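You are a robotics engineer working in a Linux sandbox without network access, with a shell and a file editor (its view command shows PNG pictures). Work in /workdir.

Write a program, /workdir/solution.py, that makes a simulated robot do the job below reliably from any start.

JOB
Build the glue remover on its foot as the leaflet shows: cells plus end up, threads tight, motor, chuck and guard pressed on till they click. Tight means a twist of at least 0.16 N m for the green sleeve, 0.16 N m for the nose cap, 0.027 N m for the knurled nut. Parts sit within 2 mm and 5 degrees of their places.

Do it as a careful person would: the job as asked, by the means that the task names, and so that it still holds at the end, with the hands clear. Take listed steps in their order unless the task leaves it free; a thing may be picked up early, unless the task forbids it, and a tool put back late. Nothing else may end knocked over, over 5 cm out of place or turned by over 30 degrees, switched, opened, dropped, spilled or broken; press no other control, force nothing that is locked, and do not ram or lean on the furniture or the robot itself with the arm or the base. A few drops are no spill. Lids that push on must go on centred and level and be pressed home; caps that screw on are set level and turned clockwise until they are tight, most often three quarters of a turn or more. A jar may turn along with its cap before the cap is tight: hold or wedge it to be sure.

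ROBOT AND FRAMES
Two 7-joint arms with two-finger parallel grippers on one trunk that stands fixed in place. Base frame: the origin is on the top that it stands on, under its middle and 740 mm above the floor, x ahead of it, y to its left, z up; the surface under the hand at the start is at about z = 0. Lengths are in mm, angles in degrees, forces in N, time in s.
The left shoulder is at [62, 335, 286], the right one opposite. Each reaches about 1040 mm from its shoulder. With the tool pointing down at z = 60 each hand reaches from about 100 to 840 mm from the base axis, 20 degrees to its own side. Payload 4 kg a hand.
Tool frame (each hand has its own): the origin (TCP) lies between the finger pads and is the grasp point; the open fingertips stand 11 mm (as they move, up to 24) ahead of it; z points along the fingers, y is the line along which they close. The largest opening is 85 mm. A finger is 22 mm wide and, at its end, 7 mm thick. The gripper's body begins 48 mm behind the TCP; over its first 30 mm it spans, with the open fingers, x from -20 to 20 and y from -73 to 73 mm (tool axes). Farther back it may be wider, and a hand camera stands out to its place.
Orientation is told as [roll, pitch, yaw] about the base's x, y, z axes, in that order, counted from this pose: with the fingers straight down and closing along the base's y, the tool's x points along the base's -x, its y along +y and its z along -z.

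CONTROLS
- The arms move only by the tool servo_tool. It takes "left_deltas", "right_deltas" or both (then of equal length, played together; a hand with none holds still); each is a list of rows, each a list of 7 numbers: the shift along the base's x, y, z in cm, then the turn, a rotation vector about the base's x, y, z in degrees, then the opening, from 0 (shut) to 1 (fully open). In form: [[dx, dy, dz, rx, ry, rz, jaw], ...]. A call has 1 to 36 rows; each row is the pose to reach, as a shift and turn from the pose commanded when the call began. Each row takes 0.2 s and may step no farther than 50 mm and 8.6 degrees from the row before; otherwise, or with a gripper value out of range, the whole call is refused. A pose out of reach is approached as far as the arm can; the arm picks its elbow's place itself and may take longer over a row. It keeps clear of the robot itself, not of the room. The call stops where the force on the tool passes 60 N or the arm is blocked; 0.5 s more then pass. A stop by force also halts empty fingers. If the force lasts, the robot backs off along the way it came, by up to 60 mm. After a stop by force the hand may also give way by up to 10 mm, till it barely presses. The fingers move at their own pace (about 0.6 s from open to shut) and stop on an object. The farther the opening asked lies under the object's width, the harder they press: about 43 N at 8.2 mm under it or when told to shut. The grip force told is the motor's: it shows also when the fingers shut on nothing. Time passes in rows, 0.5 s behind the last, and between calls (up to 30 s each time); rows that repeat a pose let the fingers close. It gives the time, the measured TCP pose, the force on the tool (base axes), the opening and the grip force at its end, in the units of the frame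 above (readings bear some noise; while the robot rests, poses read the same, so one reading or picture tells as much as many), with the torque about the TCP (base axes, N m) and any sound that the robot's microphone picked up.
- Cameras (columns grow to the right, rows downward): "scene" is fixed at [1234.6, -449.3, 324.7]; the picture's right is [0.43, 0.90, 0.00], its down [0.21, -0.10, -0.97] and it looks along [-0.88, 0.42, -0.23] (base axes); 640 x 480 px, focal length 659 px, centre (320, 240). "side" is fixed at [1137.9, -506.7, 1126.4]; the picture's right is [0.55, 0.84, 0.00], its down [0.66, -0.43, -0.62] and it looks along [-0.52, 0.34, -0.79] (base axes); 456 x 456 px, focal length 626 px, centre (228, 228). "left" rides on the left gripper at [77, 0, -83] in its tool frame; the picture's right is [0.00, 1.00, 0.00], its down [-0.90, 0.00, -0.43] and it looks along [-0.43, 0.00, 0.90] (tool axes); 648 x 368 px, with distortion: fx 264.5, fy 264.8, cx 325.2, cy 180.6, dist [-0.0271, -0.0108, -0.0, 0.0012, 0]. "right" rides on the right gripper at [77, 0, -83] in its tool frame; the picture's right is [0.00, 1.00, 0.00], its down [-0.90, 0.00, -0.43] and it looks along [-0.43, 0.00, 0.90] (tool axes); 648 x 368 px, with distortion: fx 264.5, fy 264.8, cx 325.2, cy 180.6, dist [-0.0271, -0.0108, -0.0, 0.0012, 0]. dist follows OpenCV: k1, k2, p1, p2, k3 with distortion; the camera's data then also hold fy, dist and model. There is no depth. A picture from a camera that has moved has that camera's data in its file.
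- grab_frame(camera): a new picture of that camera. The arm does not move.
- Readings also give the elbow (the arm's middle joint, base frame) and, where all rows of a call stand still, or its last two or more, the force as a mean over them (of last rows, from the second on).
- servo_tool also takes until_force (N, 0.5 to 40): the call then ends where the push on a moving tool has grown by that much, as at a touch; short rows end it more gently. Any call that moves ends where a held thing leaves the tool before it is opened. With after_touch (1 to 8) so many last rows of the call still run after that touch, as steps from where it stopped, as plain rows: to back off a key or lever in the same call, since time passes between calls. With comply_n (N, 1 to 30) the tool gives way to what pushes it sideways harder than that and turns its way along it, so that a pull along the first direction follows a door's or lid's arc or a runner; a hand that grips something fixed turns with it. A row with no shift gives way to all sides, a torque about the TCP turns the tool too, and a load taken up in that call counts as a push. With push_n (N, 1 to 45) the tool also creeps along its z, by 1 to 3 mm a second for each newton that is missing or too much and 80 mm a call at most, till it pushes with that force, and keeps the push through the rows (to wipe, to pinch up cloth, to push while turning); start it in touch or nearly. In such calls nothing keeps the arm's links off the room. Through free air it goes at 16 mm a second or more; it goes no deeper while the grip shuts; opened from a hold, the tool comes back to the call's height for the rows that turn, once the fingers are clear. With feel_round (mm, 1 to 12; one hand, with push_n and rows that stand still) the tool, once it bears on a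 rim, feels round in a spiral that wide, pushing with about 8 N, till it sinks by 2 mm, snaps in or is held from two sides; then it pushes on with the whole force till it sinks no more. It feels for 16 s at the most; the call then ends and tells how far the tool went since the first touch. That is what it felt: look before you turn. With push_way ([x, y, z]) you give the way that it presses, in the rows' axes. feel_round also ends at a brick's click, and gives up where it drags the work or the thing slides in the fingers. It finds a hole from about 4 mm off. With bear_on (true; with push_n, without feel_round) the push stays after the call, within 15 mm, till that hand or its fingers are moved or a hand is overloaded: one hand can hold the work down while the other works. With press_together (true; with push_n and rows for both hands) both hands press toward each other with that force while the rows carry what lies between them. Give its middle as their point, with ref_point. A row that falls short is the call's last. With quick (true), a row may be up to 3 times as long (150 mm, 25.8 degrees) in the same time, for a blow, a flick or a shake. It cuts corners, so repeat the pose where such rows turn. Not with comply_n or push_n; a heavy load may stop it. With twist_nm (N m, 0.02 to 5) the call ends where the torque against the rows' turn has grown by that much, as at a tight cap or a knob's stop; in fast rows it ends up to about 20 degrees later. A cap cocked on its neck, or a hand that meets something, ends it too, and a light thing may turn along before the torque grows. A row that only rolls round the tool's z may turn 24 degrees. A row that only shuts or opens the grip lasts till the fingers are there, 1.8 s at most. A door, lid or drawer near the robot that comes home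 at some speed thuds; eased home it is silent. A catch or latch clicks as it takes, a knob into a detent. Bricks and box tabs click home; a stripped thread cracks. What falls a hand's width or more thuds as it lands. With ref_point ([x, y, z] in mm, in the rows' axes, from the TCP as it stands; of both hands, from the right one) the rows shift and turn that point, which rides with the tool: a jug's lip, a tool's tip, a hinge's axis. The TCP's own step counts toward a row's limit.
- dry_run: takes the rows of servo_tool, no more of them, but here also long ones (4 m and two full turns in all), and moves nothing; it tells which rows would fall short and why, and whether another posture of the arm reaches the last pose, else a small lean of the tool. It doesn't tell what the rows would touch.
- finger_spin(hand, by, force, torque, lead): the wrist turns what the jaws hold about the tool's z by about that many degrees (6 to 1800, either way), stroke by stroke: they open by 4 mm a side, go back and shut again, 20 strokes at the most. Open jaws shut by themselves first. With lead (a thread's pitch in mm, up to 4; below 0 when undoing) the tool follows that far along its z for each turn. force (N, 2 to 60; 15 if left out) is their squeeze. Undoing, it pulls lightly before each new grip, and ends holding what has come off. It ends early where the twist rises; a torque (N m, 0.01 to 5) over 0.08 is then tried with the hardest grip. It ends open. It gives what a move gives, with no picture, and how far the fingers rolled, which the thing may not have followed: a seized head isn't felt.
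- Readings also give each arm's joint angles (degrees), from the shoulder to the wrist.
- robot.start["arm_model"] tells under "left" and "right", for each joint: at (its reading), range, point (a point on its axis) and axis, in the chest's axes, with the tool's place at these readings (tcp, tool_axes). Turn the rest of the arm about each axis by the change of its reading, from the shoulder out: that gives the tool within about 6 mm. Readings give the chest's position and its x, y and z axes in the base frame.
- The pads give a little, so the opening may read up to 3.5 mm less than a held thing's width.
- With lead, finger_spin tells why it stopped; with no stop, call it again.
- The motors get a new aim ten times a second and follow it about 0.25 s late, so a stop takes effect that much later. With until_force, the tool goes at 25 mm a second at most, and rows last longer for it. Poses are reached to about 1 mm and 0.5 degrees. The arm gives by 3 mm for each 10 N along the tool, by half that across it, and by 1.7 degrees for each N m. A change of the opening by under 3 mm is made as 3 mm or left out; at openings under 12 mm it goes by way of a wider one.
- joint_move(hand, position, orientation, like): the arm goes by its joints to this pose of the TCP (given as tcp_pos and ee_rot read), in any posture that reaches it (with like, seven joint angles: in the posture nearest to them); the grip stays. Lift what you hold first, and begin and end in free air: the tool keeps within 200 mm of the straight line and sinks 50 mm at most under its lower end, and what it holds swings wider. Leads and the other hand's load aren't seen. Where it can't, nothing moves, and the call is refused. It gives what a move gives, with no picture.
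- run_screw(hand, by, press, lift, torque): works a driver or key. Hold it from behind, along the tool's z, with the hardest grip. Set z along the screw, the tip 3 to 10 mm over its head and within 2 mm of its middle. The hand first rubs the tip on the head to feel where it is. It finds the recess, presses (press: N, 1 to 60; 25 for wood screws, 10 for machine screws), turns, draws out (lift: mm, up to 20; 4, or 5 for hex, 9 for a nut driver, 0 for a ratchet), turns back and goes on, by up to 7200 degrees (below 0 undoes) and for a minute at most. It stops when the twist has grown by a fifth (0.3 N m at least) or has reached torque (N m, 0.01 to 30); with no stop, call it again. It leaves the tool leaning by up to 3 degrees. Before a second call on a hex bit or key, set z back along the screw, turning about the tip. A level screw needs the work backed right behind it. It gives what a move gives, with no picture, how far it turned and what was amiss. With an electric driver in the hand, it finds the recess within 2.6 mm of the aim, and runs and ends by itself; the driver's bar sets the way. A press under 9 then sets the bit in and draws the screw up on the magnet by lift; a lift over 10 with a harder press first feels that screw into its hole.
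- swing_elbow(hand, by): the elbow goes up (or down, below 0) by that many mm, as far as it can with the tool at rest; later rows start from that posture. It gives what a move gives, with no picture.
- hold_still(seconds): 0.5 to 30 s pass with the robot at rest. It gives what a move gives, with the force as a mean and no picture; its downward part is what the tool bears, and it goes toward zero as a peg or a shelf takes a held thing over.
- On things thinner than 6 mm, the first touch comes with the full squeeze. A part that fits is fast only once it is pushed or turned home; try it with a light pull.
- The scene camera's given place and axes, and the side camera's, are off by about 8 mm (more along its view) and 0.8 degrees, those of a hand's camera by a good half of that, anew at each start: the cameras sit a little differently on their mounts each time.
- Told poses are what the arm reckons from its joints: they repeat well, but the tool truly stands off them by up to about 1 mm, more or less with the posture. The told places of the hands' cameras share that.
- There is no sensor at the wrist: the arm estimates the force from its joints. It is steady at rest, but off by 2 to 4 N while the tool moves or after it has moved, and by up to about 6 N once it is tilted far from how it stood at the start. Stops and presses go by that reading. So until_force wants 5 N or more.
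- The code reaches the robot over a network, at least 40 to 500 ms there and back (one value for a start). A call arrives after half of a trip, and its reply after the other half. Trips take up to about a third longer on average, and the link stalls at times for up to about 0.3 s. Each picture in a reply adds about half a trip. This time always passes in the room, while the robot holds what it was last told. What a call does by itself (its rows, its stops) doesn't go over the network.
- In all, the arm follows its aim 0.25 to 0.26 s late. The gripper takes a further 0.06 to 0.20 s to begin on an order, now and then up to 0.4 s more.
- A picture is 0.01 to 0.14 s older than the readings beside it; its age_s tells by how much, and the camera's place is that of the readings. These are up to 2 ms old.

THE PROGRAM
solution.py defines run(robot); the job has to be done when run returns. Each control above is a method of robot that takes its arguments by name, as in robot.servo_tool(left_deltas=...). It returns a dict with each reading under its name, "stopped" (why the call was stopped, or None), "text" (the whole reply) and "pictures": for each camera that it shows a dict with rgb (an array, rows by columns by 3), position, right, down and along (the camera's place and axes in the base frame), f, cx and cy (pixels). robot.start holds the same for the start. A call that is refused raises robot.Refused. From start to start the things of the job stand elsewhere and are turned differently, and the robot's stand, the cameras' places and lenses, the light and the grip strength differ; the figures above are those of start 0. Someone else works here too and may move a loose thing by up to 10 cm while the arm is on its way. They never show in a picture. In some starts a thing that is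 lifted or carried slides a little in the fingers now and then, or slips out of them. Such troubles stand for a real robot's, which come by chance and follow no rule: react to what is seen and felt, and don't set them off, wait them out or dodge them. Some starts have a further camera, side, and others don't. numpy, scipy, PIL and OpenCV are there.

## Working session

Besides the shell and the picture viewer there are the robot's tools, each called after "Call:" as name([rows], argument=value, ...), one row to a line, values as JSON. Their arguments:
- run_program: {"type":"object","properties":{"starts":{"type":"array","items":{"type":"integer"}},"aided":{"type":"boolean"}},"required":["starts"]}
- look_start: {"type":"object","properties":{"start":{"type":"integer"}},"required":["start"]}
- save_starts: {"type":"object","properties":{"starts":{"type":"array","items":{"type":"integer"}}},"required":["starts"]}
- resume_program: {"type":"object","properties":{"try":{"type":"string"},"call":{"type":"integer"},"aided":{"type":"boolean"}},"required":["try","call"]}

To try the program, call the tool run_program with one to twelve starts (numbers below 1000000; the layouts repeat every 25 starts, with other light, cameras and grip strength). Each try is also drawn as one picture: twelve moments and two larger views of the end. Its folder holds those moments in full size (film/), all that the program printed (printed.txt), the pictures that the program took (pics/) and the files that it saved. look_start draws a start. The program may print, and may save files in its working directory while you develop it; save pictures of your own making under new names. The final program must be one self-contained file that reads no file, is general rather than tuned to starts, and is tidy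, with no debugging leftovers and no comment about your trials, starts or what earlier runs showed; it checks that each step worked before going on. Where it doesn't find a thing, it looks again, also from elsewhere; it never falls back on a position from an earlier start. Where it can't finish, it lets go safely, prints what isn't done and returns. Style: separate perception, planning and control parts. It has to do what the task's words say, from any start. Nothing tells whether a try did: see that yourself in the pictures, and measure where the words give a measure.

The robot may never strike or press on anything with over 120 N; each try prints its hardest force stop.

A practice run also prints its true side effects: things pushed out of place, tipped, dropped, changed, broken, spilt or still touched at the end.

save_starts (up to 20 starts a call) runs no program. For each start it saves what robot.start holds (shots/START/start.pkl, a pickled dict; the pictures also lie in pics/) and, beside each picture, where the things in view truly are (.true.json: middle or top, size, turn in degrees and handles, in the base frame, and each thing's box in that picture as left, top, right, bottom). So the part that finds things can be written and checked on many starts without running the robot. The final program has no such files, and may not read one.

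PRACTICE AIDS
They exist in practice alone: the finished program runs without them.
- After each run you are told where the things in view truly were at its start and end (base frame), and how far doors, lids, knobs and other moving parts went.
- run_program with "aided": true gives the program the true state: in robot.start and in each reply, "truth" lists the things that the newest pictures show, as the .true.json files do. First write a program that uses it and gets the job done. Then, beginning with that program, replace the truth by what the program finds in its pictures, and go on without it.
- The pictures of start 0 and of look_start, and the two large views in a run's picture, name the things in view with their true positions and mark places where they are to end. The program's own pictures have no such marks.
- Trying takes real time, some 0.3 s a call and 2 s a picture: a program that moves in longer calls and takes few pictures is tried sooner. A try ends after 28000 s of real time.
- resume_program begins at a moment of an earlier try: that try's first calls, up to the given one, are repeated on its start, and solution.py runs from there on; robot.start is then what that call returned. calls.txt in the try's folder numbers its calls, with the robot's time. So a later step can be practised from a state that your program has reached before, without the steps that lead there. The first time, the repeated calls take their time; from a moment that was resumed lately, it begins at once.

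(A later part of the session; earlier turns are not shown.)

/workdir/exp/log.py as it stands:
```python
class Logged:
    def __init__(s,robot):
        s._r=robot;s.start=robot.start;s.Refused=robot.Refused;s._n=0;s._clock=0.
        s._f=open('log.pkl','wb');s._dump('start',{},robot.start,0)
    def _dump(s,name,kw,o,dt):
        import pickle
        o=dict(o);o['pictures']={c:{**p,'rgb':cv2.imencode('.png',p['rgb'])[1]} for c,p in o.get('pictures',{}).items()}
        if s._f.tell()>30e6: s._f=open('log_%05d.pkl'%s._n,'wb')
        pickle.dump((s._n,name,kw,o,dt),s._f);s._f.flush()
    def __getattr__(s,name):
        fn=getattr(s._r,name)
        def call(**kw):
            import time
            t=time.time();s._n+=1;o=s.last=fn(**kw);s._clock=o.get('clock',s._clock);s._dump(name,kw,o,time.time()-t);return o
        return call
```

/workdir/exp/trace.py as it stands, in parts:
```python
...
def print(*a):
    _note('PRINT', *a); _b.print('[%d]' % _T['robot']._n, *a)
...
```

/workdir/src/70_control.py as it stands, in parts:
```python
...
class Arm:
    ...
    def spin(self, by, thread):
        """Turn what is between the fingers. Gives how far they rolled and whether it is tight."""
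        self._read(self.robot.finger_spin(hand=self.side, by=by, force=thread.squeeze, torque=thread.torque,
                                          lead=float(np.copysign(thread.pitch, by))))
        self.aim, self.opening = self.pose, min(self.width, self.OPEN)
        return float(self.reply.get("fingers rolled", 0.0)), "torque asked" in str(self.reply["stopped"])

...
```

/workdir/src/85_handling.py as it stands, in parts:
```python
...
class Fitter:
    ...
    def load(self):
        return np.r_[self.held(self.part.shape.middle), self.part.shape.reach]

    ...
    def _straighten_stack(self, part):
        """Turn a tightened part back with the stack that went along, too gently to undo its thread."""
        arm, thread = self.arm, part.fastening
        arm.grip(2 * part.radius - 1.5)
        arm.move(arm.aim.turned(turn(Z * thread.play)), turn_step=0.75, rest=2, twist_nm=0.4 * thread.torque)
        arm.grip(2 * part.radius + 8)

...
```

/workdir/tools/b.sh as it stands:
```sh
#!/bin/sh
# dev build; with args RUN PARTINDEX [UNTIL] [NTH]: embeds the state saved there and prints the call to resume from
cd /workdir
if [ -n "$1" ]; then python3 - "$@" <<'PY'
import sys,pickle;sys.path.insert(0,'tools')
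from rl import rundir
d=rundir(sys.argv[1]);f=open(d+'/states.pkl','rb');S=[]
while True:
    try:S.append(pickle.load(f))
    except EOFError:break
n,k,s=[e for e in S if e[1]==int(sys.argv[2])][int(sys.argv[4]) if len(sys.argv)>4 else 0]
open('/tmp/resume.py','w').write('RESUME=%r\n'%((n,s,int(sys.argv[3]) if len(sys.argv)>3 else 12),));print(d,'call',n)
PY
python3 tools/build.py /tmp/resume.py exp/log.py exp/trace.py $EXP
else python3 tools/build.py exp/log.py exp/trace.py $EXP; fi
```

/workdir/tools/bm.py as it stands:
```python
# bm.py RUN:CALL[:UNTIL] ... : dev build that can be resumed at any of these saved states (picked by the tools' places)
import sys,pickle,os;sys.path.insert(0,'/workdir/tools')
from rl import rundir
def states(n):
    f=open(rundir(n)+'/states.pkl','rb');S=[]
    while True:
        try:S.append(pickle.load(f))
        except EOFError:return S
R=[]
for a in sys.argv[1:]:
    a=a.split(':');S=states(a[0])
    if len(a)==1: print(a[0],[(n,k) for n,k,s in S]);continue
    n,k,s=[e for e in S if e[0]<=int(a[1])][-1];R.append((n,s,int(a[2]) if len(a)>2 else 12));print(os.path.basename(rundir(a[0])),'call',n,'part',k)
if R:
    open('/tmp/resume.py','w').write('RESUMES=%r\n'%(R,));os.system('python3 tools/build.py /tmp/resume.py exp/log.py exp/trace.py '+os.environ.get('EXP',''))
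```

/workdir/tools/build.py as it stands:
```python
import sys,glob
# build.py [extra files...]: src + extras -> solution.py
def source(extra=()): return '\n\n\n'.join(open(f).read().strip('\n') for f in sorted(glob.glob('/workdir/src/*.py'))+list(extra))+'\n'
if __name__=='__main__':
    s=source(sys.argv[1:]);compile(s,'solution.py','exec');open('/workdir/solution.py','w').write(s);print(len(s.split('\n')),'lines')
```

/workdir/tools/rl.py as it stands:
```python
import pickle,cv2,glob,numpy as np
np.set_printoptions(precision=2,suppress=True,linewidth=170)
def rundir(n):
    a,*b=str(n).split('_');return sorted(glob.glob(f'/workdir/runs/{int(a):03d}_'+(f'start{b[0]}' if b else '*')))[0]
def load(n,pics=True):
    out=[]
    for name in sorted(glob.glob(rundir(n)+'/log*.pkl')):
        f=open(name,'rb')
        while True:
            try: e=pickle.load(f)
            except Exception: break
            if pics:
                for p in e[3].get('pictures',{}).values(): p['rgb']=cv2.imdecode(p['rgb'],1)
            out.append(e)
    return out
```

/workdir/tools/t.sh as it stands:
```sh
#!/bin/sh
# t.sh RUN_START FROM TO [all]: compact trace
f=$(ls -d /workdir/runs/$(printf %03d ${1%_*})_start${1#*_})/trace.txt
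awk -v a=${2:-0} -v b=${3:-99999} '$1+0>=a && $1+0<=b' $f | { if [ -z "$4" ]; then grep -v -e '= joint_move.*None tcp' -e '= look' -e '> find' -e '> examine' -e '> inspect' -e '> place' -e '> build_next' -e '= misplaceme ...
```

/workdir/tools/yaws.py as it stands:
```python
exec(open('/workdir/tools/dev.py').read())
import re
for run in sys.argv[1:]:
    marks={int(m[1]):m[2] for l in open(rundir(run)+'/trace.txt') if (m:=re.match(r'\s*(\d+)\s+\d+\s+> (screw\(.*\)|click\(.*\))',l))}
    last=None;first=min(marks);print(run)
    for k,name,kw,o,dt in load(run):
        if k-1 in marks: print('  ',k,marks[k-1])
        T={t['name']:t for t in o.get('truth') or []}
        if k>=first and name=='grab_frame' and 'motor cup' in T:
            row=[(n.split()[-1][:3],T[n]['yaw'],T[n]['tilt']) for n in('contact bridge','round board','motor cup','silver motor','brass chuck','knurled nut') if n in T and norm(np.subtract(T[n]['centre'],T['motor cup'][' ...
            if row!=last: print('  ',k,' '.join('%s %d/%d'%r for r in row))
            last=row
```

Call:
resume_program(try="050_start100", call=522, aided=true)

```text
start 100: the program ran to its end; ended at 1568 s after 114 calls; force stops 0; side effects: none; picture: runs/051_start100/film.png
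truly, at the start (base frame, mm): purple cell middle [349.0, 24.0, 18.0], turned -151.0 degrees; purple cell middle [306.0, -209.0, 18.0], turned 15.0 degrees; contact bridge middle [88.0, 158.0, 8.0], turned 36.0 degrees; round board middle [549.0, -14.0, 27.0], turned -11.0 degrees; motor cup middle [152.0, -142.0, 8.0], turned -91.0 degrees; steel rod middle [706.0, -43.0, 28.0], turned -11.0 degrees; silver motor middle [424.0, -105.0, 14.0], turned -158.0 degrees; green sleeve middle [218.0, -68.0, 23.0], turned -100.0 degrees; nose cap middle [317.0, 134.0, 10.0], turned -33.0 degrees; brass chuck middle [749.0, -109.0, 6.0], turned 58.0 degrees; knurled nut middle [332.0, 71.0, 6.0], turned 109.0 degrees; rod guard middle [446.0, 48.0, 10.0], turned -21.0 degrees; leaflet middle [426.0, 291.0, 133.0], turned 2.0 degrees; parts block middle [623.0, -28.0, 13.0], turned -11.0 degrees
truly, at the end (base frame, mm): purple cell middle [391.0, -35.0, 36.0], turned -162.0 degrees; purple cell middle [410.0, -35.0, 36.0], turned 56.0 degrees; contact bridge middle [400.0, -35.0, 57.0], turned 0.0 degrees; round board middle [400.0, -34.0, 59.0], turned 0.0 degrees; motor cup middle [400.0, -35.0, 66.0], turned 178.0 degrees; silver motor middle [400.0, -35.0, 95.0], turned -54.0 degrees; green sleeve middle [400.0, -35.0, 61.0], turned -59.0 degrees; nose cap middle [400.0, -35.0, 104.0], turned -62.0 degrees; brass chuck middle [400.0, -35.0, 126.0], turned -103.0 degrees; knurled nut middle [400.0, -35.0, 136.0], turned 83.0 degrees; rod guard middle [400.0, -35.0, 145.0], turned 54.0 degrees
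[636] The glue remover is built.
clock 1568 calls 636 cpu 27
```

```bash
cd /workdir && python3 tools/yaws.py 51_100; grep -A18 "> screw(knurled nut)" runs/051_start100/trace.txt | tail -10 | cut -c1-220; python3 - <<'EOF'
exec(open('/workdir/tools/dev.py').read())
for k,name,kw,o,dt in load('51_100',False):
    if name=='finger_spin' or 'twist_nm' in kw: print(k,name,o['stopped'],o['right_wrist_torque'],o['right_ee_rot'],[(t['name'][:7],t['yaw']) for t in o.get('truth') or [] if t['name'] in('motor cup','brass chuck','knurled nut','silver motor')]);print(o['text'][:330].replace('\n',' | '))
EOF
```

```text
51_100
   554 bri -1/0 boa -1/0 cup 179/0 mot -48/0 chu -83/0 nut 103/0
   555 screw(knurled nut)
   576 bri 0/0 boa 0/0 cup 178/0 mot -54/0 chu -103/0 nut 83/0
   616 click(rod guard)
 560   1327       = play(right, [2]) -> None tcp(400.4, -35.0, 163.5) F[1.8, -3.0, 0.4] w25.8  
 561   1328       = play(right, [2]) -> None tcp(399.2, -34.7, 163.5) F[1.8, -3.4, 0.4] w25.8  
 562   1329       = play(right, [2]) -> None tcp(399.3, -34.8, 163.5) F[1.9, -3.3, 0.3] w25.8  
 562   1329     < _stand_over -> (399.7, -34.9, 157.8)/ax[0.0, 0.0, -1.0]/y30.0  
 563   1330     = play(right, [3], None, until_force=8) -> None tcp(399.7, -35.1, 157.3) F[0.4, -2.5, -0.1] w25.8  
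 564   1365     = spin(right, 540, [5]) -> (540.00, False) tcp(399.3, -34.8, 156.8) F[1.3, -1.3, 0.7] w22.1  
 565   1408     = spin(right, 540, [5]) -> (540.00, False) tcp(400.3, -35.5, 155.9) F[-0.5, -0.9, -1.9] w22.1  
 566   1429     = spin(right, 540, [5]) -> (18.00, True) tcp(400.1, -35.7, 156.4) F[1.1, -2.8, 1.0] w22.1  
 567   1440     = spin(right, 540, [5]) -> (2.00, True) tcp(399.7, -35.9, 156.5) F[-0.3, -0.8, 0.1] w22.1  
 568   1442     = play(right, [3], 12.60) -> None tcp(399.7, -35.9, 156.5) F[-0.2, -0.7, 0.0] w14.3  
564 finger_spin None [0.33, 0.17, -0.03] [0.4, -0.1, 30.1] [('motor c', 175.0), ('silver ', -52.0), ('brass c', -88.0), ('knurled', -70.0)]
clock: 1364.7 | left_tcp_pos: [322.4, 328.6, 587.7] | left_ee_rot: [-15.8, -8.7, 61.2] | left_wrist_force: [0.6, -2.2, -2.1] | left_mean force: [0.58, -2.06, -2.16] | left_wrist_torque: [0.45, -0.08, 0.08] | left_grip_width: 85.3 | left_gripper_force: 0.1 | left_joint angles: [0.8, -12.0, 0.6, 66.0, 0.0, 108.0, 119.9] | left_elbow: [-27.1, 337.0,
565 finger_spin None [0.24, -0.11, 0.07] [0.2, -0.3, 30.0] [('motor c', 175.0), ('silver ', -52.0), ('brass c', -88.0), ('knurled', 117.0)]
clock: 1408.2 | left_tcp_pos: [322.4, 328.7, 587.7] | left_ee_rot: [-15.8, -8.7, 61.2] | left_wrist_force: [0.4, -2.0, -1.7] | left_mean force: [0.36, -2.06, -1.78] | left_wrist_torque: [0.41, -0.1, 0.08] | left_grip_width: 85.3 | left_gripper_force: 0.0 | left_joint angles: [0.8, -12.0, 0.6, 66.0, 0.0, 108.0, 119.9] | left_elbow: [-27.1, 337.0, 
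566 finger_spin the twist at the wrist rose to the torque asked for [0.47, 0.06, 0.0] [-0.1, -0.1, 179.9] [('motor c', 175.0), ('silver ', -54.0), ('brass c', -97.0), ('knurled', 90.0)]
clock: 1428.6 | left_tcp_pos: [322.4, 328.6, 587.7] | left_ee_rot: [-15.8, -8.7, 61.2] | left_wrist_force: [0.3, -2.1, -1.8] | left_mean force: [0.38, -2.1, -1.74] | left_wrist_torque: [0.43, -0.12, 0.07] | left_grip_width: 85.3 | left_gripper_force: 0.0 | left_joint angles: [0.8, -12.0, 0.6, 66.0, 0.0, 108.0, 119.9] | left_elbow: [-27.1, 337.0, 
567 finger_spin the twist at the wrist rose to the torque asked for [0.17, -0.15, -0.03] [0.0, -0.1, 167.0] [('motor c', 172.0), ('silver ', -60.0), ('brass c', -109.0), ('knurled', 77.0)]
clock: 1439.9 | left_tcp_pos: [322.4, 328.6, 587.7] | left_ee_rot: [-15.8, -8.7, 61.2] | left_wrist_force: [0.4, -2.1, -1.6] | left_mean force: [0.37, -2.1, -1.71] | left_wrist_torque: [0.42, -0.11, 0.07] | left_grip_width: 85.3 | left_gripper_force: 0.0 | left_joint angles: [0.8, -12.0, 0.6, 66.0, 0.0, 108.0, 119.9] | left_elbow: [-27.1, 337.0, 
569 servo_tool None [0.32, -0.12, -0.02] [0.0, -0.1, 172.9] [('motor c', 178.0), ('silver ', -54.0), ('brass c', -103.0), ('knurled', 83.0)]
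clock: 1444.3 | left_tcp_pos: [322.4, 328.6, 587.7] | left_ee_rot: [-15.8, -8.7, 61.2] | left_wrist_force: [0.4, -2.2, -1.7] | left_mean force: [0.36, -2.14, -1.72] | left_wrist_torque: [0.43, -0.1, 0.06] | left_grip_width: 85.3 | left_gripper_force: 0.1 | left_joint angles: [0.8, -12.0, 0.6, 66.0, 0.0, 108.0, 119.9] | left_elbow: [-27.1, 337.0, 
```

```bash
cd /workdir; python3 tools/bm.py 50_101:79:2
```

```text
2858 lines
050_start101 call 79 part 1
```

Call:
resume_program(try="050_start101", call=79, aided=true)

```text
start 101: the program ran to its end; ended at 806 s after 212 calls; force stops 0; side effects: none; picture: runs/052_start101/film.png
truly, at the start (base frame, mm): purple cell middle [383.0, 14.0, 18.0], turned 110.0 degrees; purple cell middle [272.0, -119.0, 18.0], turned 180.0 degrees; contact bridge middle [271.0, 97.0, 8.0], turned 97.0 degrees; round board middle [618.0, -25.0, 27.0], turned -4.0 degrees; motor cup middle [164.0, -41.0, 8.0], turned 1.0 degrees; steel rod middle [778.0, -34.0, 28.0], turned -4.0 degrees; silver motor middle [311.0, -15.0, 14.0], turned 174.0 degrees; green sleeve middle [515.0, -157.0, 23.0], turned 111.0 degrees; nose cap middle [629.0, 101.0, 10.0], turned -157.0 degrees; brass chuck middle [731.0, -122.0, 6.0], turned 68.0 degrees; knurled nut middle [620.0, -127.0, 6.0], turned -35.0 degrees; rod guard middle [682.0, -148.0, 10.0], turned 167.0 degrees; leaflet middle [603.0, 275.0, 133.0], turned 6.0 degrees; parts block middle [693.0, -30.0, 13.0], turned -4.0 degrees
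truly, at the end (base frame, mm): purple cell middle [490.0, -35.0, 36.0], turned 87.0 degrees; purple cell middle [509.0, -35.0, 36.0], turned -105.0 degrees; contact bridge middle [271.0, 97.0, 8.0], turned 97.0 degrees; round board middle [618.0, -25.0, 27.0], turned -4.0 degrees; motor cup middle [164.0, -41.0, 8.0], turned 1.0 degrees; steel rod middle [778.0, -34.0, 28.0], turned -4.0 degrees; silver motor middle [311.0, -15.0, 14.0], turned 174.0 degrees; green sleeve middle [350.0, -163.0, 39.0], turned 26.0 degrees; nose cap middle [629.0, 101.0, 10.0], turned -157.0 degrees; brass chuck middle [731.0, -122.0, 6.0], turned 68.0 degrees; knurled nut middle [620.0, -127.0, 6.0], turned -35.0 degrees; rod guard middle [682.0, -148.0, 10.0], turned 167.0 degrees
[246] Setback: the second cell is nowhere to be seen
[291] Not built: contact bridge, round board, motor cup, motor, green sleeve, nose cap, brass chuck, steel rod, knurled nut, rod guard
clock 806 calls 291 cpu 148
```

```bash
cd /workdir && tools/t.sh 52_101 228 291 | cut -c1-210 | head -70
```

```text
 229 669 = search(green sleeve,[2],(528.5,-191.6,23.4)/ax[-0.349,0.937,0.0]/y107.0,0.33) -> 0.36 (524.8,-117.5,23.3)/ax[0.349,-0.937,-0.0]/y106.6 
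 229 669 = identify(green sleeve,[2],(524.8,-117.5,23.3)/ax[0.349,-0.937,-0.0]/y106.6) -> (0.61,(549.9,-185.2,23.3)/ax[-0.346,0.938,0.0]/y109.2,0.08) [3.3s]
 229 669 = search(second cell,[2]) -> 0.05 None 
 229 669 < examine -> True (549.9,-185.2,23.3)/ax[-0.346,0.938,0.0]/y109.2 [6.1s]
 229 669 > move_aside(green sleeve,on_end=True)
 229 669 > take(green sleeve,Carry(3.69 right w46.1 open[60.1,60.1] grasp(-17.4,-0.0,51.5)/ax[0.829,0.0,-0.559]/y-180.0 goal(349.9,-164.1,0.3)/up/y150.0 above[40,48,-1,84,36,66,-131] over[3,54,0,89,-27,88,-19])
 232 688 = play([3],60.10) tcp(532.6,-136.6,101.3) F[-0.7,0.1,1.3] w60.4 
 233 691 = play([8],uf=9) tcp(532.8,-136.6,62.2) F[-0.4,0.5,2.2] w60.4 
 235 694 = play([8],uf=7) tcp(531.6,-135.5,41.0) F[0.5,-0.7,-0.3] w60.4 
 236 695 = play([3],0) tcp(531.7,-135.7,41.2) F[0.6,0.0,-0.8] w45.6 
 237 695 = fit_gripped(green sleeve,(549.3,-184.2,23.4)/ax[-0.349,0.937,0.0]/y108.9,[0]) -> (33.9,0.8,44.3)/ax[-0.827,-0.001,-0.562]/y179.6 
 238 697 = play([4]) tcp(531.7,-136.1,48.4) F[0.2,-1.1,-2.2] w45.6 
 239 699 = play([5]) tcp(531.8,-136.0,101.1) F[-0.2,-0.1,-1.3] w45.6 
 239 699 < take held (33.9,0.8,44.3)/ax[-0.827,-0.001,-0.562]/y179.6 planned (33.0,-0.0,43.2)/ax[-0.829,-0.0,-0.559]/y-180.0 
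 239 699 > set_down((349.9,-164.1,0.3)/up/y150.0,[2.99,53.53,0.01,89.44,-26.87,88.41,-19.16],60.10)
 242 707 = fit_held(green sleeve,(33.9,0.8,44.3)/ax[-0.827,-0.001,-0.562]/y179.6) -> (33.9,0.8,44.3)/ax[-0.827,-0.001,-0.562]/y179.6 
 243 710 = play([11],uf=9) tcp(365.9,-172.1,58.3) F[1.4,1.1,2.1] w45.6 
 244 713 = play([13],uf=5) -> TOUCH9 tcp(366.5,-172.2,52.9) F[0.4,0.5,2.4] w45.6 
 245 715 = play([3],60.10) tcp(365.6,-172.1,52.8) F[0.7,0.5,1.9] w60.4 
 246 717 = play([5]) tcp(365.9,-172.1,83.0) F[2.4,0.2,0.5] w60.4 
 246 717 < move_aside -> True [1.9s]
 246 717 PRINT Setback: the second cell is nowhere to be seen
 246 717 > recover()
 247 718 = play([3]) tcp(365.7,-172.4,117.6) F[1.6,0.1,0.1] w60.4 
 247 718 ===== second cell
 247 718 > review()
 247 718 > verify(first cell)
 247 718 > sits(first cell,18,3.00)
 253 730 = measure(first cell,[2],[18.0,20.5,23.0]) -> (0.65,(489.2,-32.5,17.9)/ax[0.013,-0.023,1.0]/y0.2) 
 253 730 < inspect -> True (-10.2,1.0,17.7)/ax[0.013,-0.023,1.0]/y0.0 [1.8s]
 253 730 < sits -> True [1.8s]
 253 730 < verify -> True [1.8s]
 255 735 = search(second cell,[1]) -> 0.66 (485.4,-289.9,0.3)/up/y0.2 
 260 748 = search(second cell,[2],(485.4,-289.9,0.3)/up/y0.2,0.33) -> 0.74 (484.9,-289.2,0.3)/up/y0.2 
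 260 748 = identify(second cell,[2],(484.9,-289.2,0.3)/up/y0.2) -> (0.75,(484.9,-289.2,0.3)/up/y-45.8,0.20) 
 260 748 < examine -> True (484.9,-289.2,0.3)/up/y-45.8 [2.0s]
 260 748 = plan_toward_seat(second cell,[2],0.60,True) True 
 260 748 > take(second cell,Carry(0.65 right w17.7 open[31.7,31.7] grasp(0.0,0.0,42.0)/ax[0.0,0.0,-1.0]/y30.0 goal(509.1,-33.4,18.3)/up/y-29.8 above[5,31,0,107,0,42,-21] over[33,41,0,83,0,56,-33]))
 262 753 = play([3],31.70) tcp(485.0,-289.2,102.4) F[-0.9,-0.5,-0.4] w31.2 
 263 755 = play([8],uf=9) tcp(485.4,-288.8,63.7) F[-0.2,-1.6,1.1] w31.2 
 265 758 = play([8],uf=7) tcp(485.0,-288.9,42.0) F[-0.7,-0.3,0.5] w31.2 
 266 760 = play([3],0) tcp(485.0,-288.9,42.2) F[-0.4,-0.2,0.8] w17.9 
 267 760 = fit_gripped(second cell,(484.6,-289.5,0.3)/up/y-45.8,[0]) -> (0.5,0.8,42.4)/ax[-0.002,-0.002,-1.0]/y30.0 
 268 762 = play([4]) tcp(484.9,-289.3,50.3) F[-0.9,-0.3,-1.1] w17.9 
 269 764 = play([5]) tcp(484.6,-289.6,102.4) F[-0.7,-0.5,-2.0] w17.9 
 269 764 < take held (0.5,0.8,42.4)/ax[-0.002,-0.002,-1.0]/y30.0 planned (0.0,0.0,42.0)/ax[0.0,0.0,-1.0]/y30.0 
 269 764 > insert()
 271 768 = play([2]) tcp(509.0,-33.6,118.1) F[-0.4,-0.2,0.5] w17.9 
 272 768 = fit_held(second cell,(0.5,0.8,42.4)/ax[-0.002,-0.002,-1.0]/y30.0) -> (0.5,0.8,42.4)/ax[-0.002,-0.002,-1.0]/y30.0 
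 273 770 = play([4],uf=9) tcp(508.5,-33.3,99.6) F[0.3,-0.5,0.3] w17.9 
 273 770 > _feel_in((508.9,-33.5,18.2)/up/y-29.8)
 274 771 = play([2]) tcp(508.6,-33.2,100.1) F[0.4,-0.4,0.4] w17.9 
 275 772 = play([2]) tcp(508.7,-32.3,99.6) F[-0.3,-0.9,0.0] w17.9 
 276 774 = play([2]) tcp(508.6,-33.5,99.9) F[-0.5,-0.3,-1.1] w17.9 
 277 775 = play([4],uf=6) tcp(508.3,-32.9,87.7) F[-0.4,-1.0,2.3] w17.9 
 278 779 = play([16],uf=6) tcp(509.0,-33.5,60.4) F[-0.4,-2.1,6.7] w17.9 
 279 781 = play([6],push_n=10.30) tcp(509.0,-33.5,60.4) F[-1.5,-3.0,10.1] w17.9 
 279 781 < _feel_in -> True 
 280 783 = play([3],31.70) tcp(508.9,-33.7,60.3) F[-0.6,-0.4,1.0] w31.5 
 281 785 = play([6]) tcp(508.8,-33.1,85.6) F[-0.4,-0.6,-0.7] w31.5 
 281 785 > sits(second cell,18,3.00)
 282 787 = play([3]) tcp(508.5,-33.1,120.3) F[0.2,0.4,0.1] w31.5 
 283 789 = play([3],85.00) tcp(508.5,-33.1,119.9) F[0.3,0.4,0.1] w85.1 
 289 799 = measure(second cell,[2],[18.0,20.5,23.0]) -> (0.68,(510.2,-33.6,18.2)/ax[-0.041,0.006,0.999]/y0.2) 
 289 799 < inspect -> True (10.8,-0.2,17.9)/ax[-0.041,0.006,0.999]/y0.0 [2.1s]
 289 799 < sits -> True [2.1s]
 289 799 > stand_clear()
 289 799 > recover()
 290 802 = play([3],85.00) tcp(521.9,-29.4,105.8) F[0.5,-0.6,2.5] w85.1 
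 291 806 PRINT Not built: contact bridge,round board,motor cup,motor,green sleeve,nose cap,brass chuck,steel rod,knurled nut,rod guard
```

```bash
cd /workdir; tools/b.sh; rm -rf keep/src_run53; cp -r src keep/src_run53
```

```text
2855 lines
```

Call:
run_program(starts=[112,113,114,115,116,117,118,119,120,121,122,123])

```text
start 112: the program ran to its end; ended at 1771 s after 651 calls; force stops 0; side effects: none; picture: runs/053_start112/film.png
truly, at the start (base frame, mm): purple cell middle [274.0, 46.0, 18.0], turned -103.0 degrees; purple cell middle [282.0, 121.0, 18.0], turned 146.0 degrees; contact bridge middle [390.0, 125.0, 8.0], turned -29.0 degrees; round board middle [591.0, -203.0, 27.0], turned 30.0 degrees; motor cup middle [375.0, -74.0, 8.0], turned -138.0 degrees; steel rod middle [730.0, -123.0, 28.0], turned 30.0 degrees; silver motor middle [425.0, 15.0, 14.0], turned -93.0 degrees; green sleeve middle [282.0, -134.0, 23.0], turned -36.0 degrees; nose cap middle [416.0, -170.0, 10.0], turned 116.0 degrees; brass chuck middle [605.0, -247.0, 6.0], turned -141.0 degrees; knurled nut middle [739.0, 81.0, 6.0], turned 129.0 degrees; rod guard middle [600.0, -4.0, 10.0], turned -164.0 degrees; leaflet middle [455.0, 317.0, 133.0], turned 3.0 degrees; parts block middle [656.0, -165.0, 13.0], turned 30.0 degrees
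truly, at the end (base frame, mm): purple cell middle [491.0, -35.0, 36.0], turned -119.0 degrees; purple cell middle [510.0, -35.0, 36.0], turned 114.0 degrees; contact bridge middle [500.0, -35.0, 57.0], turned -3.0 degrees; round board middle [500.0, -35.0, 59.0], turned -4.0 degrees; motor cup middle [500.0, -35.0, 66.0], turned 175.0 degrees; silver motor middle [500.0, -35.0, 95.0], turned -89.0 degrees; green sleeve middle [500.0, -35.0, 61.0], turned -119.0 degrees; nose cap middle [500.0, -35.0, 104.0], turned 151.0 degrees; brass chuck middle [500.0, -35.0, 126.0], turned 105.0 degrees; knurled nut middle [500.0, -35.0, 136.0], turned 124.0 degrees; rod guard middle [500.0, -35.0, 145.0], turned -150.0 degrees
[651] The glue remover is built.
clock 1771 calls 651 cpu 223

start 113: the program ran to its end; ended at 1947 s after 735 calls; force stops 0; side effects: none; picture: runs/053_start113/film.png
truly, at the start (base frame, mm): purple cell middle [477.0, 24.0, 18.0], turned -143.0 degrees; purple cell middle [341.0, -25.0, 18.0], turned -139.0 degrees; contact bridge middle [332.0, -203.0, 8.0], turned -151.0 degrees; round board middle [644.0, -70.0, 27.0], turned 5.0 degrees; motor cup middle [106.0, 4.0, 8.0], turned 46.0 degrees; steel rod middle [803.0, -56.0, 28.0], turned 5.0 degrees; silver motor middle [619.0, 55.0, 14.0], turned -151.0 degrees; green sleeve middle [374.0, 63.0, 23.0], turned 151.0 degrees; nose cap middle [682.0, -206.0, 10.0], turned 87.0 degrees; brass chuck middle [462.0, -115.0, 6.0], turned 57.0 degrees; knurled nut middle [543.0, -53.0, 20.0], turned 92.0 degrees; rod guard middle [706.0, 35.0, 10.0], turned 39.0 degrees; leaflet middle [459.0, 281.0, 133.0], turned -6.0 degrees; parts block middle [718.0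, -64.0, 13.0], turned 5.0 degrees
truly, at the end (base frame, mm): purple cell middle [510.0, -35.0, 36.0], turned -103.0 degrees; purple cell middle [491.0, -35.0, 36.0], turned -161.0 degrees; contact bridge middle [500.0, -35.0, 57.0], turned 179.0 degrees; round board middle [500.0, -35.0, 59.0], turned 1.0 degrees; motor cup middle [500.0, -35.0, 66.0], turned 0.0 degrees; silver motor middle [500.0, -35.0, 95.0], turned -69.0 degrees; green sleeve middle [500.0, -35.0, 61.0], turned -60.0 degrees; nose cap middle [500.0, -35.0, 104.0], turned 99.0 degrees; brass chuck middle [500.0, -35.0, 126.0], turned -120.0 degrees; knurled nut middle [500.0, -35.0, 136.0], turned 37.0 degrees; rod guard middle [500.0, -35.0, 145.0], turned 60.0 degrees
[537] Setback: the steel rod is no longer where it was
[735] The glue remover is built.
clock 1947 calls 735 cpu 320

start 114: the program ran to its end; ended at 1701 s after 647 calls; force stops 0; side effects: none; picture: runs/053_start114/film.png
truly, at the start (base frame, mm): purple cell middle [410.0, -31.0, 18.0], turned -153.0 degrees; purple cell middle [143.0, -78.0, 18.0], turned -68.0 degrees; contact bridge middle [222.0, 2.0, 8.0], turned -49.0 degrees; round board middle [621.0, -92.0, 27.0], turned -10.0 degrees; motor cup middle [443.0, 116.0, 8.0], turned -101.0 degrees; steel rod middle [779.0, -118.0, 28.0], turned -10.0 degrees; silver motor middle [536.0, -223.0, 14.0], turned -75.0 degrees; green sleeve middle [535.0, 52.0, 23.0], turned -80.0 degrees; nose cap middle [530.0, -129.0, 10.0], turned 79.0 degrees; brass chuck middle [426.0, 40.0, 6.0], turned -35.0 degrees; knurled nut middle [432.0, -88.0, 6.0], turned 79.0 degrees; rod guard middle [642.0, 36.0, 10.0], turned -90.0 degrees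; leaflet middle [492.0, 296.0, 133.0], turned 1.0 degrees; parts block middle [695.0, -104.0, 13.0], turned -10.0 degrees
truly, at the end (base frame, mm): purple cell middle [510.0, -35.0, 36.0], turned -139.0 degrees; purple cell middle [490.0, -35.0, 36.0], turned -89.0 degrees; contact bridge middle [500.0, -35.0, 57.0], turned -2.0 degrees; round board middle [500.0, -34.0, 59.0], turned -2.0 degrees; motor cup middle [500.0, -35.0, 66.0], turned 178.0 degrees; silver motor middle [500.0, -35.0, 95.0], turned 140.0 degrees; green sleeve middle [500.0, -35.0, 61.0], turned -119.0 degrees; nose cap middle [500.0, -35.0, 104.0], turned 78.0 degrees; brass chuck middle [500.0, -35.0, 126.0], turned 110.0 degrees; knurled nut middle [500.0, -35.0, 136.0], turned 41.0 degrees; rod guard middle [500.0, -35.0, 145.0], turned -163.0 degrees
[473] Setback: the steel rod is no longer where it was
[647] The glue remover is built.
clock 1701 calls 647 cpu 202

start 115: the program ran to its end; ended at 2773 s after 898 calls; force stops 0; side effects: none; picture: runs/053_start115/film.png
truly, at the start (base frame, mm): purple cell middle [559.0, -28.0, 18.0], turned -101.0 degrees; purple cell middle [837.0, -28.0, 18.0], turned -89.0 degrees; contact bridge middle [788.0, -7.0, 8.0], turned 176.0 degrees; round board middle [490.0, 75.0, 27.0], turned 180.0 degrees; motor cup middle [573.0, 155.0, 8.0], turned 23.0 degrees; steel rod middle [330.0, 74.0, 28.0], turned 180.0 degrees; silver motor middle [621.0, -34.0, 14.0], turned -38.0 degrees; green sleeve middle [942.0, 144.0, 23.0], turned 164.0 degrees; nose cap middle [398.0, -12.0, 10.0], turned -35.0 degrees; brass chuck middle [459.0, -50.0, 6.0], turned -4.0 degrees; knurled nut middle [573.0, 81.0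, 7.0], turned -1.0 degrees; rod guard middle [555.0, 258.0, 10.0], turned -68.0 degrees; parts block middle [415.0, 75.0, 13.0], turned 180.0 degrees; leaflet middle [580.0, -211.0, 133.0], turned 180.0 degrees
truly, at the end (base frame, mm): purple cell middle [591.0, 35.0, 36.0], turned -103.0 degrees; purple cell middle [610.0, 35.0, 36.0], turned -116.0 degrees; contact bridge middle [600.0, 35.0, 57.0], turned 179.0 degrees; round board middle [600.0, 35.0, 59.0], turned 179.0 degrees; motor cup middle [600.0, 35.0, 66.0], turned -2.0 degrees; steel rod middle [600.0, 35.0, 149.0], turned -171.0 degrees; silver motor middle [600.0, 35.0, 95.0], turned 137.0 degrees; green sleeve middle [600.0, 35.0, 61.0], turned 90.0 degrees; nose cap middle [600.0, 35.0, 104.0], turned 11.0 degrees; brass chuck middle [600.0, 35.0, 126.0], turned 179.0 degrees; knurled nut middle [573.0, 81.0, 7.0], turned -1.0 degrees; rod guard middle [555.0, 258.0, 10.0], turned -68.0 degrees
[673] No picture of one place: the left arm finds no way there
[705] Setback: the knurled nut is nowhere to be seen
[725] Setback: there is no way to take hold of the knurled nut
[738] Setback: there is no way to take hold of the knurled nut
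[751] Setback: there is no way to take hold of the knurled nut
[764] Setback: there is no way to take hold of the knurled nut
[777] Setback: there is no way to take hold of the knurled nut
[790] Setback: there is no way to take hold of the knurled nut
[803] Setback: there is no way to take hold of the knurled nut
[816] Setback: there is no way to take hold of the knurled nut
[829] Setback: there is no way to take hold of the knurled nut
[842] Setback: there is no way to take hold of the knurled nut
[855] Setback: there is no way to take hold of the knurled nut
[868] Setback: there is no way to take hold of the knurled nut
[881] Setback: there is no way to take hold of the knurled nut
[894] Setback: there is no way to take hold of the knurled nut
[894] Giving up: too many setbacks
[898] Not built: knurled nut, rod guard
clock 2773 calls 898 cpu 662

start 116: the program ran to its end; ended at 1775 s after 647 calls; force stops 0; side effects: none; picture: runs/053_start116/film.png
truly, at the start (base frame, mm): purple cell middle [495.0, -125.0, 18.0], turned -62.0 degrees; purple cell middle [394.0, 130.0, 18.0], turned 180.0 degrees; contact bridge middle [185.0, -167.0, 8.0], turned 98.0 degrees; round board middle [606.0, -152.0, 27.0], turned 20.0 degrees; motor cup middle [291.0, -136.0, 8.0], turned 169.0 degrees; steel rod middle [756.0, -98.0, 28.0], turned 20.0 degrees; silver motor middle [361.0, -75.0, 14.0], turned 22.0 degrees; green sleeve middle [330.0, 28.0, 23.0], turned -167.0 degrees; nose cap middle [724.0, 69.0, 10.0], turned 30.0 degrees; brass chuck middle [817.0, -12.0, 6.0], turned -94.0 degrees; knurled nut middle [590.0, 80.0, 6.0], turned 166.0 degrees; rod guard middle [600.0, -5.0, 10.0], turned -23.0 degrees; parts block middle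 [676.0, -127.0, 13.0], turned 20.0 degrees; leaflet middle [503.0, 295.0, 133.0], turned -4.0 degrees
truly, at the end (base frame, mm): purple cell middle [510.0, -35.0, 36.0], turned -48.0 degrees; purple cell middle [490.0, -35.0, 36.0], turned 177.0 degrees; contact bridge middle [500.0, -35.0, 57.0], turned -2.0 degrees; round board middle [500.0, -34.0, 59.0], turned -1.0 degrees; motor cup middle [500.0, -34.0, 66.0], turned 176.0 degrees; silver motor middle [500.0, -34.0, 95.0], turned 171.0 degrees; green sleeve middle [500.0, -35.0, 61.0], turned 176.0 degrees; nose cap middle [500.0, -35.0, 104.0], turned 42.0 degrees; brass chuck middle [500.0, -34.0, 126.0], turned -119.0 degrees; rod guard middle [500.0, -35.0, 145.0], turned 60.0 degrees
[647] The glue remover is built.
clock 1775 calls 647 cpu 221

start 117: the program ran to its end; ended at 1608 s after 618 calls; force stops 0; side effects: none; picture: runs/053_start117/film.png
truly, at the start (base frame, mm): purple cell middle [208.0, 100.0, 18.0], turned -40.0 degrees; purple cell middle [457.0, 114.0, 18.0], turned -133.0 degrees; contact bridge middle [413.0, -9.0, 8.0], turned -137.0 degrees; round board middle [205.0, -120.0, 27.0], turned -84.0 degrees; motor cup middle [36.0, 175.0, 8.0], turned -90.0 degrees; steel rod middle [223.0, -279.0, 28.0], turned -84.0 degrees; silver motor middle [119.0, 85.0, 14.0], turned 72.0 degrees; green sleeve middle [214.0, 212.0, 23.0], turned -173.0 degrees; nose cap middle [349.0, 232.0, 10.0], turned 83.0 degrees; brass chuck middle [299.0, 129.0, 6.0], turned 138.0 degrees; knurled nut middle [312.0, 33.0, 6.0], turned 158.0 degrees; rod guard middle [371.0, -362.0, 10.0], turned 121.0 degrees; leaflet middle [611.0, 81.0, 133.0], turned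 -92.0 degrees; parts block middle [213.0, -195.0, 13.0], turned -84.0 degrees
truly, at the end (base frame, mm): purple cell middle [265.0, -10.0, 36.0], turned -21.0 degrees; purple cell middle [265.0, 10.0, 36.0], turned -156.0 degrees; contact bridge middle [265.0, 0.0, 57.0], turned -93.0 degrees; round board middle [265.0, 0.0, 59.0], turned -91.0 degrees; motor cup middle [265.0, 0.0, 66.0], turned -95.0 degrees; silver motor middle [265.0, 0.0, 95.0], turned -43.0 degrees; green sleeve middle [265.0, 0.0, 61.0], turned -29.0 degrees; nose cap middle [265.0, 0.0, 104.0], turned 50.0 degrees; brass chuck middle [265.0, 0.0, 126.0], turned 19.0 degrees; knurled nut middle [265.0, 0.0, 136.0], turned 93.0 degrees; rod guard middle [265.0, 0.0, 145.0], turned -119.0 degrees
[618] The glue remover is built.
clock 1608 calls 618 cpu 208

start 118: the program ran to its end; ended at 1650 s after 637 calls; force stops 0; side effects: none; picture: runs/053_start118/film.png
truly, at the start (base frame, mm): purple cell middle [404.0, 207.0, 18.0], turned 30.0 degrees; purple cell middle [191.0, 342.0, 18.0], turned -94.0 degrees; contact bridge middle [457.0, 340.0, 8.0], turned -178.0 degrees; round board middle [262.0, 38.0, 27.0], turned -92.0 degrees; motor cup middle [284.0, 530.0, 8.0], turned -43.0 degrees; steel rod middle [259.0, -122.0, 28.0], turned -92.0 degrees; silver motor middle [427.0, -27.0, 14.0], turned 85.0 degrees; green sleeve middle [438.0, 103.0, 23.0], turned -114.0 degrees; nose cap middle [183.0, 168.0, 10.0], turned 142.0 degrees; brass chuck middle [215.0, -184.0, 6.0], turned -70.0 degrees; knurled nut middle [201.0, 50.0, 6.0], turned 140.0 degrees; rod guard middle [434.0, -110.0, 10.0], turned 142.0 degrees; leaflet middle [619.0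, 252.0, 133.0], turned -92.0 degrees; parts block middle [260.0, -37.0, 13.0], turned -92.0 degrees
truly, at the end (base frame, mm): purple cell middle [315.0, 140.0, 36.0], turned 9.0 degrees; purple cell middle [315.0, 159.0, 36.0], turned -95.0 degrees; contact bridge middle [315.0, 150.0, 57.0], turned 88.0 degrees; round board middle [315.0, 150.0, 59.0], turned -91.0 degrees; motor cup middle [315.0, 150.0, 66.0], turned -93.0 degrees; steel rod middle [315.0, 150.0, 149.0], turned -132.0 degrees; silver motor middle [315.0, 150.0, 95.0], turned -71.0 degrees; green sleeve middle [315.0, 150.0, 61.0], turned -149.0 degrees; nose cap middle [315.0, 150.0, 104.0], turned 148.0 degrees; brass chuck middle [315.0, 150.0, 126.0], turned 3.0 degrees; knurled nut middle [315.0, 150.0, 136.0], turned 68.0 degrees; rod guard middle [315.0, 150.0, 145.0], turned -152.0 degrees
[410] Setback: the brass chuck slipped out of the fingers
[637] The glue remover is built.
clock 1650 calls 637 cpu 226

start 119: the program ran to its end; ended at 1867 s after 745 calls; force stops 0; side effects: none; picture: runs/053_start119/film.png
truly, at the start (base frame, mm): purple cell middle [436.0, -122.0, 18.0], turned -60.0 degrees; purple cell middle [278.0, -17.0, 18.0], turned -2.0 degrees; contact bridge middle [287.0, 205.0, 8.0], turned -151.0 degrees; round board middle [511.0, -235.0, 27.0], turned 31.0 degrees; motor cup middle [363.0, -134.0, 8.0], turned 30.0 degrees; steel rod middle [647.0, -151.0, 28.0], turned 31.0 degrees; silver motor middle [459.0, 34.0, 14.0], turned 78.0 degrees; green sleeve middle [146.0, -54.0, 23.0], turned 54.0 degrees; nose cap middle [414.0, -43.0, 10.0], turned 71.0 degrees; brass chuck middle [473.0, -100.0, 6.0], turned -42.0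 degrees; knurled nut middle [711.0, -164.0, 6.0], turned 19.0 degrees; rod guard middle [547.0, 56.0, 10.0], turned -38.0 degrees; leaflet middle [599.0, 283.0, 133.0], turned 10.0 degrees; parts block middle [575.0, -196.0, 13.0], turned 31.0 degrees
truly, at the end (base frame, mm): purple cell middle [509.0, -35.0, 36.0], turned -53.0 degrees; purple cell middle [491.0, -35.0, 36.0], turned -28.0 degrees; contact bridge middle [500.0, -35.0, 57.0], turned 178.0 degrees; round board middle [500.0, -34.0, 59.0], turned -2.0 degrees; motor cup middle [500.0, -34.0, 66.0], turned -4.0 degrees; silver motor middle [500.0, -34.0, 95.0], turned 0.0 degrees; green sleeve middle [500.0, -35.0, 61.0], turned 150.0 degrees; nose cap middle [500.0, -35.0, 104.0], turned 27.0 degrees; brass chuck middle [500.0, -34.0, 126.0], turned 52.0 degrees; knurled nut middle [500.0, -34.0, 136.0], turned -3.0 degrees; rod guard middle [500.0, -35.0, 145.0], turned 60.0 degrees
[252] Setback: the motor cup doesn't sit right
[347] Setback: the motor cup doesn't sit right
[745] The glue remover is built.
clock 1867 calls 745 cpu 296

start 120: the program ran to its end; ended at 1959 s after 650 calls; force stops 0; side effects: none; picture: runs/053_start120/film.png
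truly, at the start (base frame, mm): purple cell middle [625.0, -233.0, 18.0], turned -119.0 degrees; purple cell middle [497.0, 75.0, 18.0], turned 35.0 degrees; contact bridge middle [446.0, -137.0, 8.0], turned -67.0 degrees; round board middle [590.0, -67.0, 27.0], turned -1.0 degrees; motor cup middle [291.0, -7.0, 8.0], turned 15.0 degrees; steel rod middle [750.0, -69.0, 28.0], turned -1.0 degrees; silver motor middle [550.0, -186.0, 14.0], turned -110.0 degrees; green sleeve middle [236.0, 110.0, 23.0], turned 71.0 degrees; nose cap middle [331.0, 61.0, 10.0], turned -86.0 degrees; brass chuck middle [809.0, 80.0, 6.0], turned -5.0 degrees; knurled nut middle [537.0, 50.0, 6.0], turned -90.0 degrees; rod guard middle [846.0, 88.0, 10.0], turned -35.0 degrees; leaflet middle [440.0, 306.0, 133.0], turned 5.0 degrees; parts block middle [665.0, -68.0, 13.0], turned -1.0 degrees
truly, at the end (base frame, mm): purple cell middle [491.0, -35.0, 36.0], turned -100.0 degrees; purple cell middle [509.0, -35.0, 36.0], turned 55.0 degrees; contact bridge middle [500.0, -35.0, 57.0], turned -2.0 degrees; round board middle [500.0, -35.0, 59.0], turned -1.0 degrees; motor cup middle [500.0, -34.0, 66.0], turned -4.0 degrees; silver motor middle [500.0, -34.0, 95.0], turned -103.0 degrees; green sleeve middle [500.0, -35.0, 61.0], turned 167.0 degrees; nose cap middle [500.0, -35.0, 104.0], turned -101.0 degrees; brass chuck middle [500.0, -34.0, 126.0], turned 113.0 degrees; knurled nut middle [500.0, -34.0, 136.0], turned -134.0 degrees; rod guard middle [500.0, -35.0, 145.0], turned 62.0 degrees
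[650] The glue remover is built.
clock 1958 calls 650 cpu 231

start 121: the program ran to its end; ended at 1814 s after 641 calls; force stops 0; side effects: none; picture: runs/053_start121/film.png
truly, at the start (base frame, mm): purple cell middle [267.0, -34.0, 18.0], turned -112.0 degrees; purple cell middle [97.0, 103.0, 18.0], turned 122.0 degrees; contact bridge middle [369.0, -187.0, 8.0], turned -147.0 degrees; round board middle [501.0, -110.0, 27.0], turned 5.0 degrees; motor cup middle [197.0, -151.0, 8.0], turned 177.0 degrees; steel rod middle [660.0, -96.0, 28.0], turned 5.0 degrees; silver motor middle [324.0, 0.0, 14.0], turned 92.0 degrees; green sleeve middle [235.0, 102.0, 23.0], turned 43.0 degrees; nose cap middle [597.0, -16.0, 10.0], turned -5.0 degrees; brass chuck middle [665.0, -3.0, 6.0], turned -26.0 degrees; knurled nut middle [477.0, 30.0, 6.0], turned -12.0 degrees; rod guard middle [708.0, -202.0, 10.0], turned -139.0 degrees; leaflet middle [418.0, 321.0, 133.0], turned -2.0 degrees; parts block middle [576.0, -104.0, 13.0], turned 5.0 degrees
truly, at the end (base frame, mm): purple cell middle [409.0, -35.0, 36.0], turned -110.0 degrees; purple cell middle [391.0, -35.0, 36.0], turned 70.0 degrees; contact bridge middle [400.0, -35.0, 57.0], turned 178.0 degrees; round board middle [400.0, -35.0, 59.0], turned -2.0 degrees; motor cup middle [400.0, -35.0, 66.0], turned -2.0 degrees; silver motor middle [400.0, -35.0, 95.0], turned -49.0 degrees; green sleeve middle [400.0, -35.0, 61.0], turned 121.0 degrees; nose cap middle [400.0, -35.0, 104.0], turned 11.0 degrees; brass chuck middle [400.0, -35.0, 126.0], turned -106.0 degrees; knurled nut middle [400.0, -35.0, 136.0], turned -40.0 degrees; rod guard middle [400.0, -35.0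, 145.0], turned -149.0 degrees
[641] The glue remover is built.
clock 1814 calls 641 cpu 219

start 122: the program ran to its end; ended at 6745 s after 2422 calls; force stops 0; side effects: none; picture: runs/053_start122/film.png
truly, at the start (base frame, mm): purple cell middle [687.0, 77.0, 18.0], turned 6.0 degrees; purple cell middle [940.0, -154.0, 18.0], turned 6.0 degrees; contact bridge middle [728.0, 183.0, 8.0], turned 133.0 degrees; round board middle [491.0, 77.0, 27.0], turned -159.0 degrees; motor cup middle [800.0, -69.0, 8.0], turned -121.0 degrees; steel rod middle [343.0, 17.0, 28.0], turned -159.0 degrees; silver motor middle [408.0, -70.0, 14.0], turned 60.0 degrees; green sleeve middle [631.0, 154.0, 23.0], turned -93.0 degrees; nose cap middle [343.0, 205.0, 10.0], turned -44.0 degrees; brass chuck middle [724.0, -70.0, 6.0], turned -170.0 degrees; knurled nut middle [453.0, 148.0, 6.0], turned -24.0 degrees; rod guard middle [627.0, -61.0, 10.0], turned 23.0 degrees; leaflet middle [570.0, -302.0, 133.0], turned -175.0 degrees; parts block middle [422.0, 49.0, 13.0], turned -159.0 degrees
truly, at the end (base frame, mm): purple cell middle [591.0, 35.0, 36.0], turned 75.0 degrees; purple cell middle [610.0, 35.0, 36.0], turned 44.0 degrees; contact bridge middle [601.0, 35.0, 57.0], turned -180.0 degrees; round board middle [601.0, 34.0, 59.0], turned 180.0 degrees; motor cup middle [601.0, 35.0, 66.0], turned 180.0 degrees; steel rod middle [342.0, 18.0, 28.0], turned -159.0 degrees; silver motor middle [601.0, 35.0, 95.0], turned 150.0 degrees; green sleeve middle [600.0, 35.0, 61.0], turned 91.0 degrees; nose cap middle [603.0, 35.0, 109.0], turned -11.0 degrees; brass chuck middle [724.0, -70.0, 6.0], turned -170.0 degrees; knurled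 nut middle [453.0, 148.0, 6.0], turned -24.0 degrees; rod guard middle [627.0, -61.0, 10.0], turned 23.0 degrees
[92] Setback: the left arm was stopped on its way: stopped (left hand): the held thing left the tool; the commanded pose is now the measured one
[93] While putting a part away: the second cell slipped out of the fingers
[483] Setback: the nose cap doesn't sit right
[635] No picture of one place: the left arm finds no way there
[659] Setback: the nose cap is nowhere to be seen
[752] No picture of one place: the left arm finds no way there
[770] Setback: the nose cap is nowhere to be seen
[916] No picture of one place: the left arm finds no way there
[944] Setback: the nose cap is nowhere to be seen
[1026] No picture of one place: the left arm finds no way there
[1035] Setback: the nose cap is nowhere to be seen
[1176] No picture of one place: the left arm finds no way there
[1202] Setback: the nose cap is nowhere to be seen
[1344] No picture of one place: the left arm finds no way there
[1362] Setback: the nose cap is nowhere to be seen
[1469] No picture of one place: the left arm finds no way there
[1486] Setback: the nose cap is nowhere to be seen
[1589] No picture of one place: the left arm finds no way there
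[1603] Setback: the nose cap is nowhere to be seen
[1707] No picture of one place: the left arm finds no way there
[1731] Setback: the nose cap is nowhere to be seen
[1829] No picture of one place: the left arm finds no way there
[1849] Setback: the nose cap is nowhere to be seen
[1954] No picture of one place: the left arm finds no way there
[1970] Setback: the nose cap is nowhere to be seen
[2068] No picture of one place: the left arm finds no way there
[2092] Setback: the nose cap is nowhere to be seen
[2228] No picture of one place: the left arm finds no way there
[2252] Setback: the nose cap is nowhere to be seen
[2395] No picture of one place: the left arm finds no way there
[2419] Setback: the nose cap is nowhere to be seen
[2419] Giving up: too many setbacks
[2422] Not built: nose cap, brass chuck, steel rod, knurled nut, rod guard
clock 6745 calls 2422 cpu 1512

start 123: the program ran to its end; ended at 1798 s after 637 calls; force stops 0; side effects: none; picture: runs/053_start123/film.png
truly, at the start (base frame, mm): purple cell middle [343.0, -39.0, 18.0], turned -89.0 degrees; purple cell middle [285.0, -97.0, 18.0], turned 155.0 degrees; contact bridge middle [434.0, -237.0, 8.0], turned -172.0 degrees; round board middle [610.0, -129.0, 27.0], turned 9.0 degrees; motor cup middle [415.0, -82.0, 8.0], turned 168.0 degrees; steel rod middle [767.0, -104.0, 28.0], turned 9.0 degrees; silver motor middle [521.0, -184.0, 14.0], turned -99.0 degrees; green sleeve middle [242.0, 102.0, 23.0], turned -35.0 degrees; nose cap middle [604.0, 79.0, 10.0], turned 52.0 degrees; brass chuck middle [754.0, -4.0, 6.0], turned 172.0 degrees; knurled nut middle [567.0, 8.0, 6.0], turned 135.0 degrees; rod guard middle [659.0, -30.0, 10.0], turned -56.0 degrees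; leaflet middle [407.0, 275.0, 133.0], turned -3.0 degrees; parts block middle [684.0, -118.0, 13.0], turned 9.0 degrees
truly, at the end (base frame, mm): purple cell middle [490.0, -35.0, 36.0], turned -92.0 degrees; purple cell middle [509.0, -35.0, 36.0], turned 174.0 degrees; contact bridge middle [500.0, -35.0, 57.0], turned 175.0 degrees; round board middle [500.0, -35.0, 59.0], turned -4.0 degrees; motor cup middle [500.0, -35.0, 66.0], turned 173.0 degrees; silver motor middle [500.0, -35.0, 95.0], turned -105.0 degrees; green sleeve middle [500.0, -35.0, 61.0], turned 120.0 degrees; nose cap middle [500.0, -35.0, 104.0], turned 58.0 degrees; brass chuck middle [500.0, -35.0, 126.0], turned -127.0 degrees; knurled nut middle [500.0, -35.0, 136.0], turned 78.0 degrees; rod guard middle [500.0, -35.0, 145.0], turned 179.0 degrees
[637] The glue remover is built.
clock 1798 calls 637 cpu 223
```

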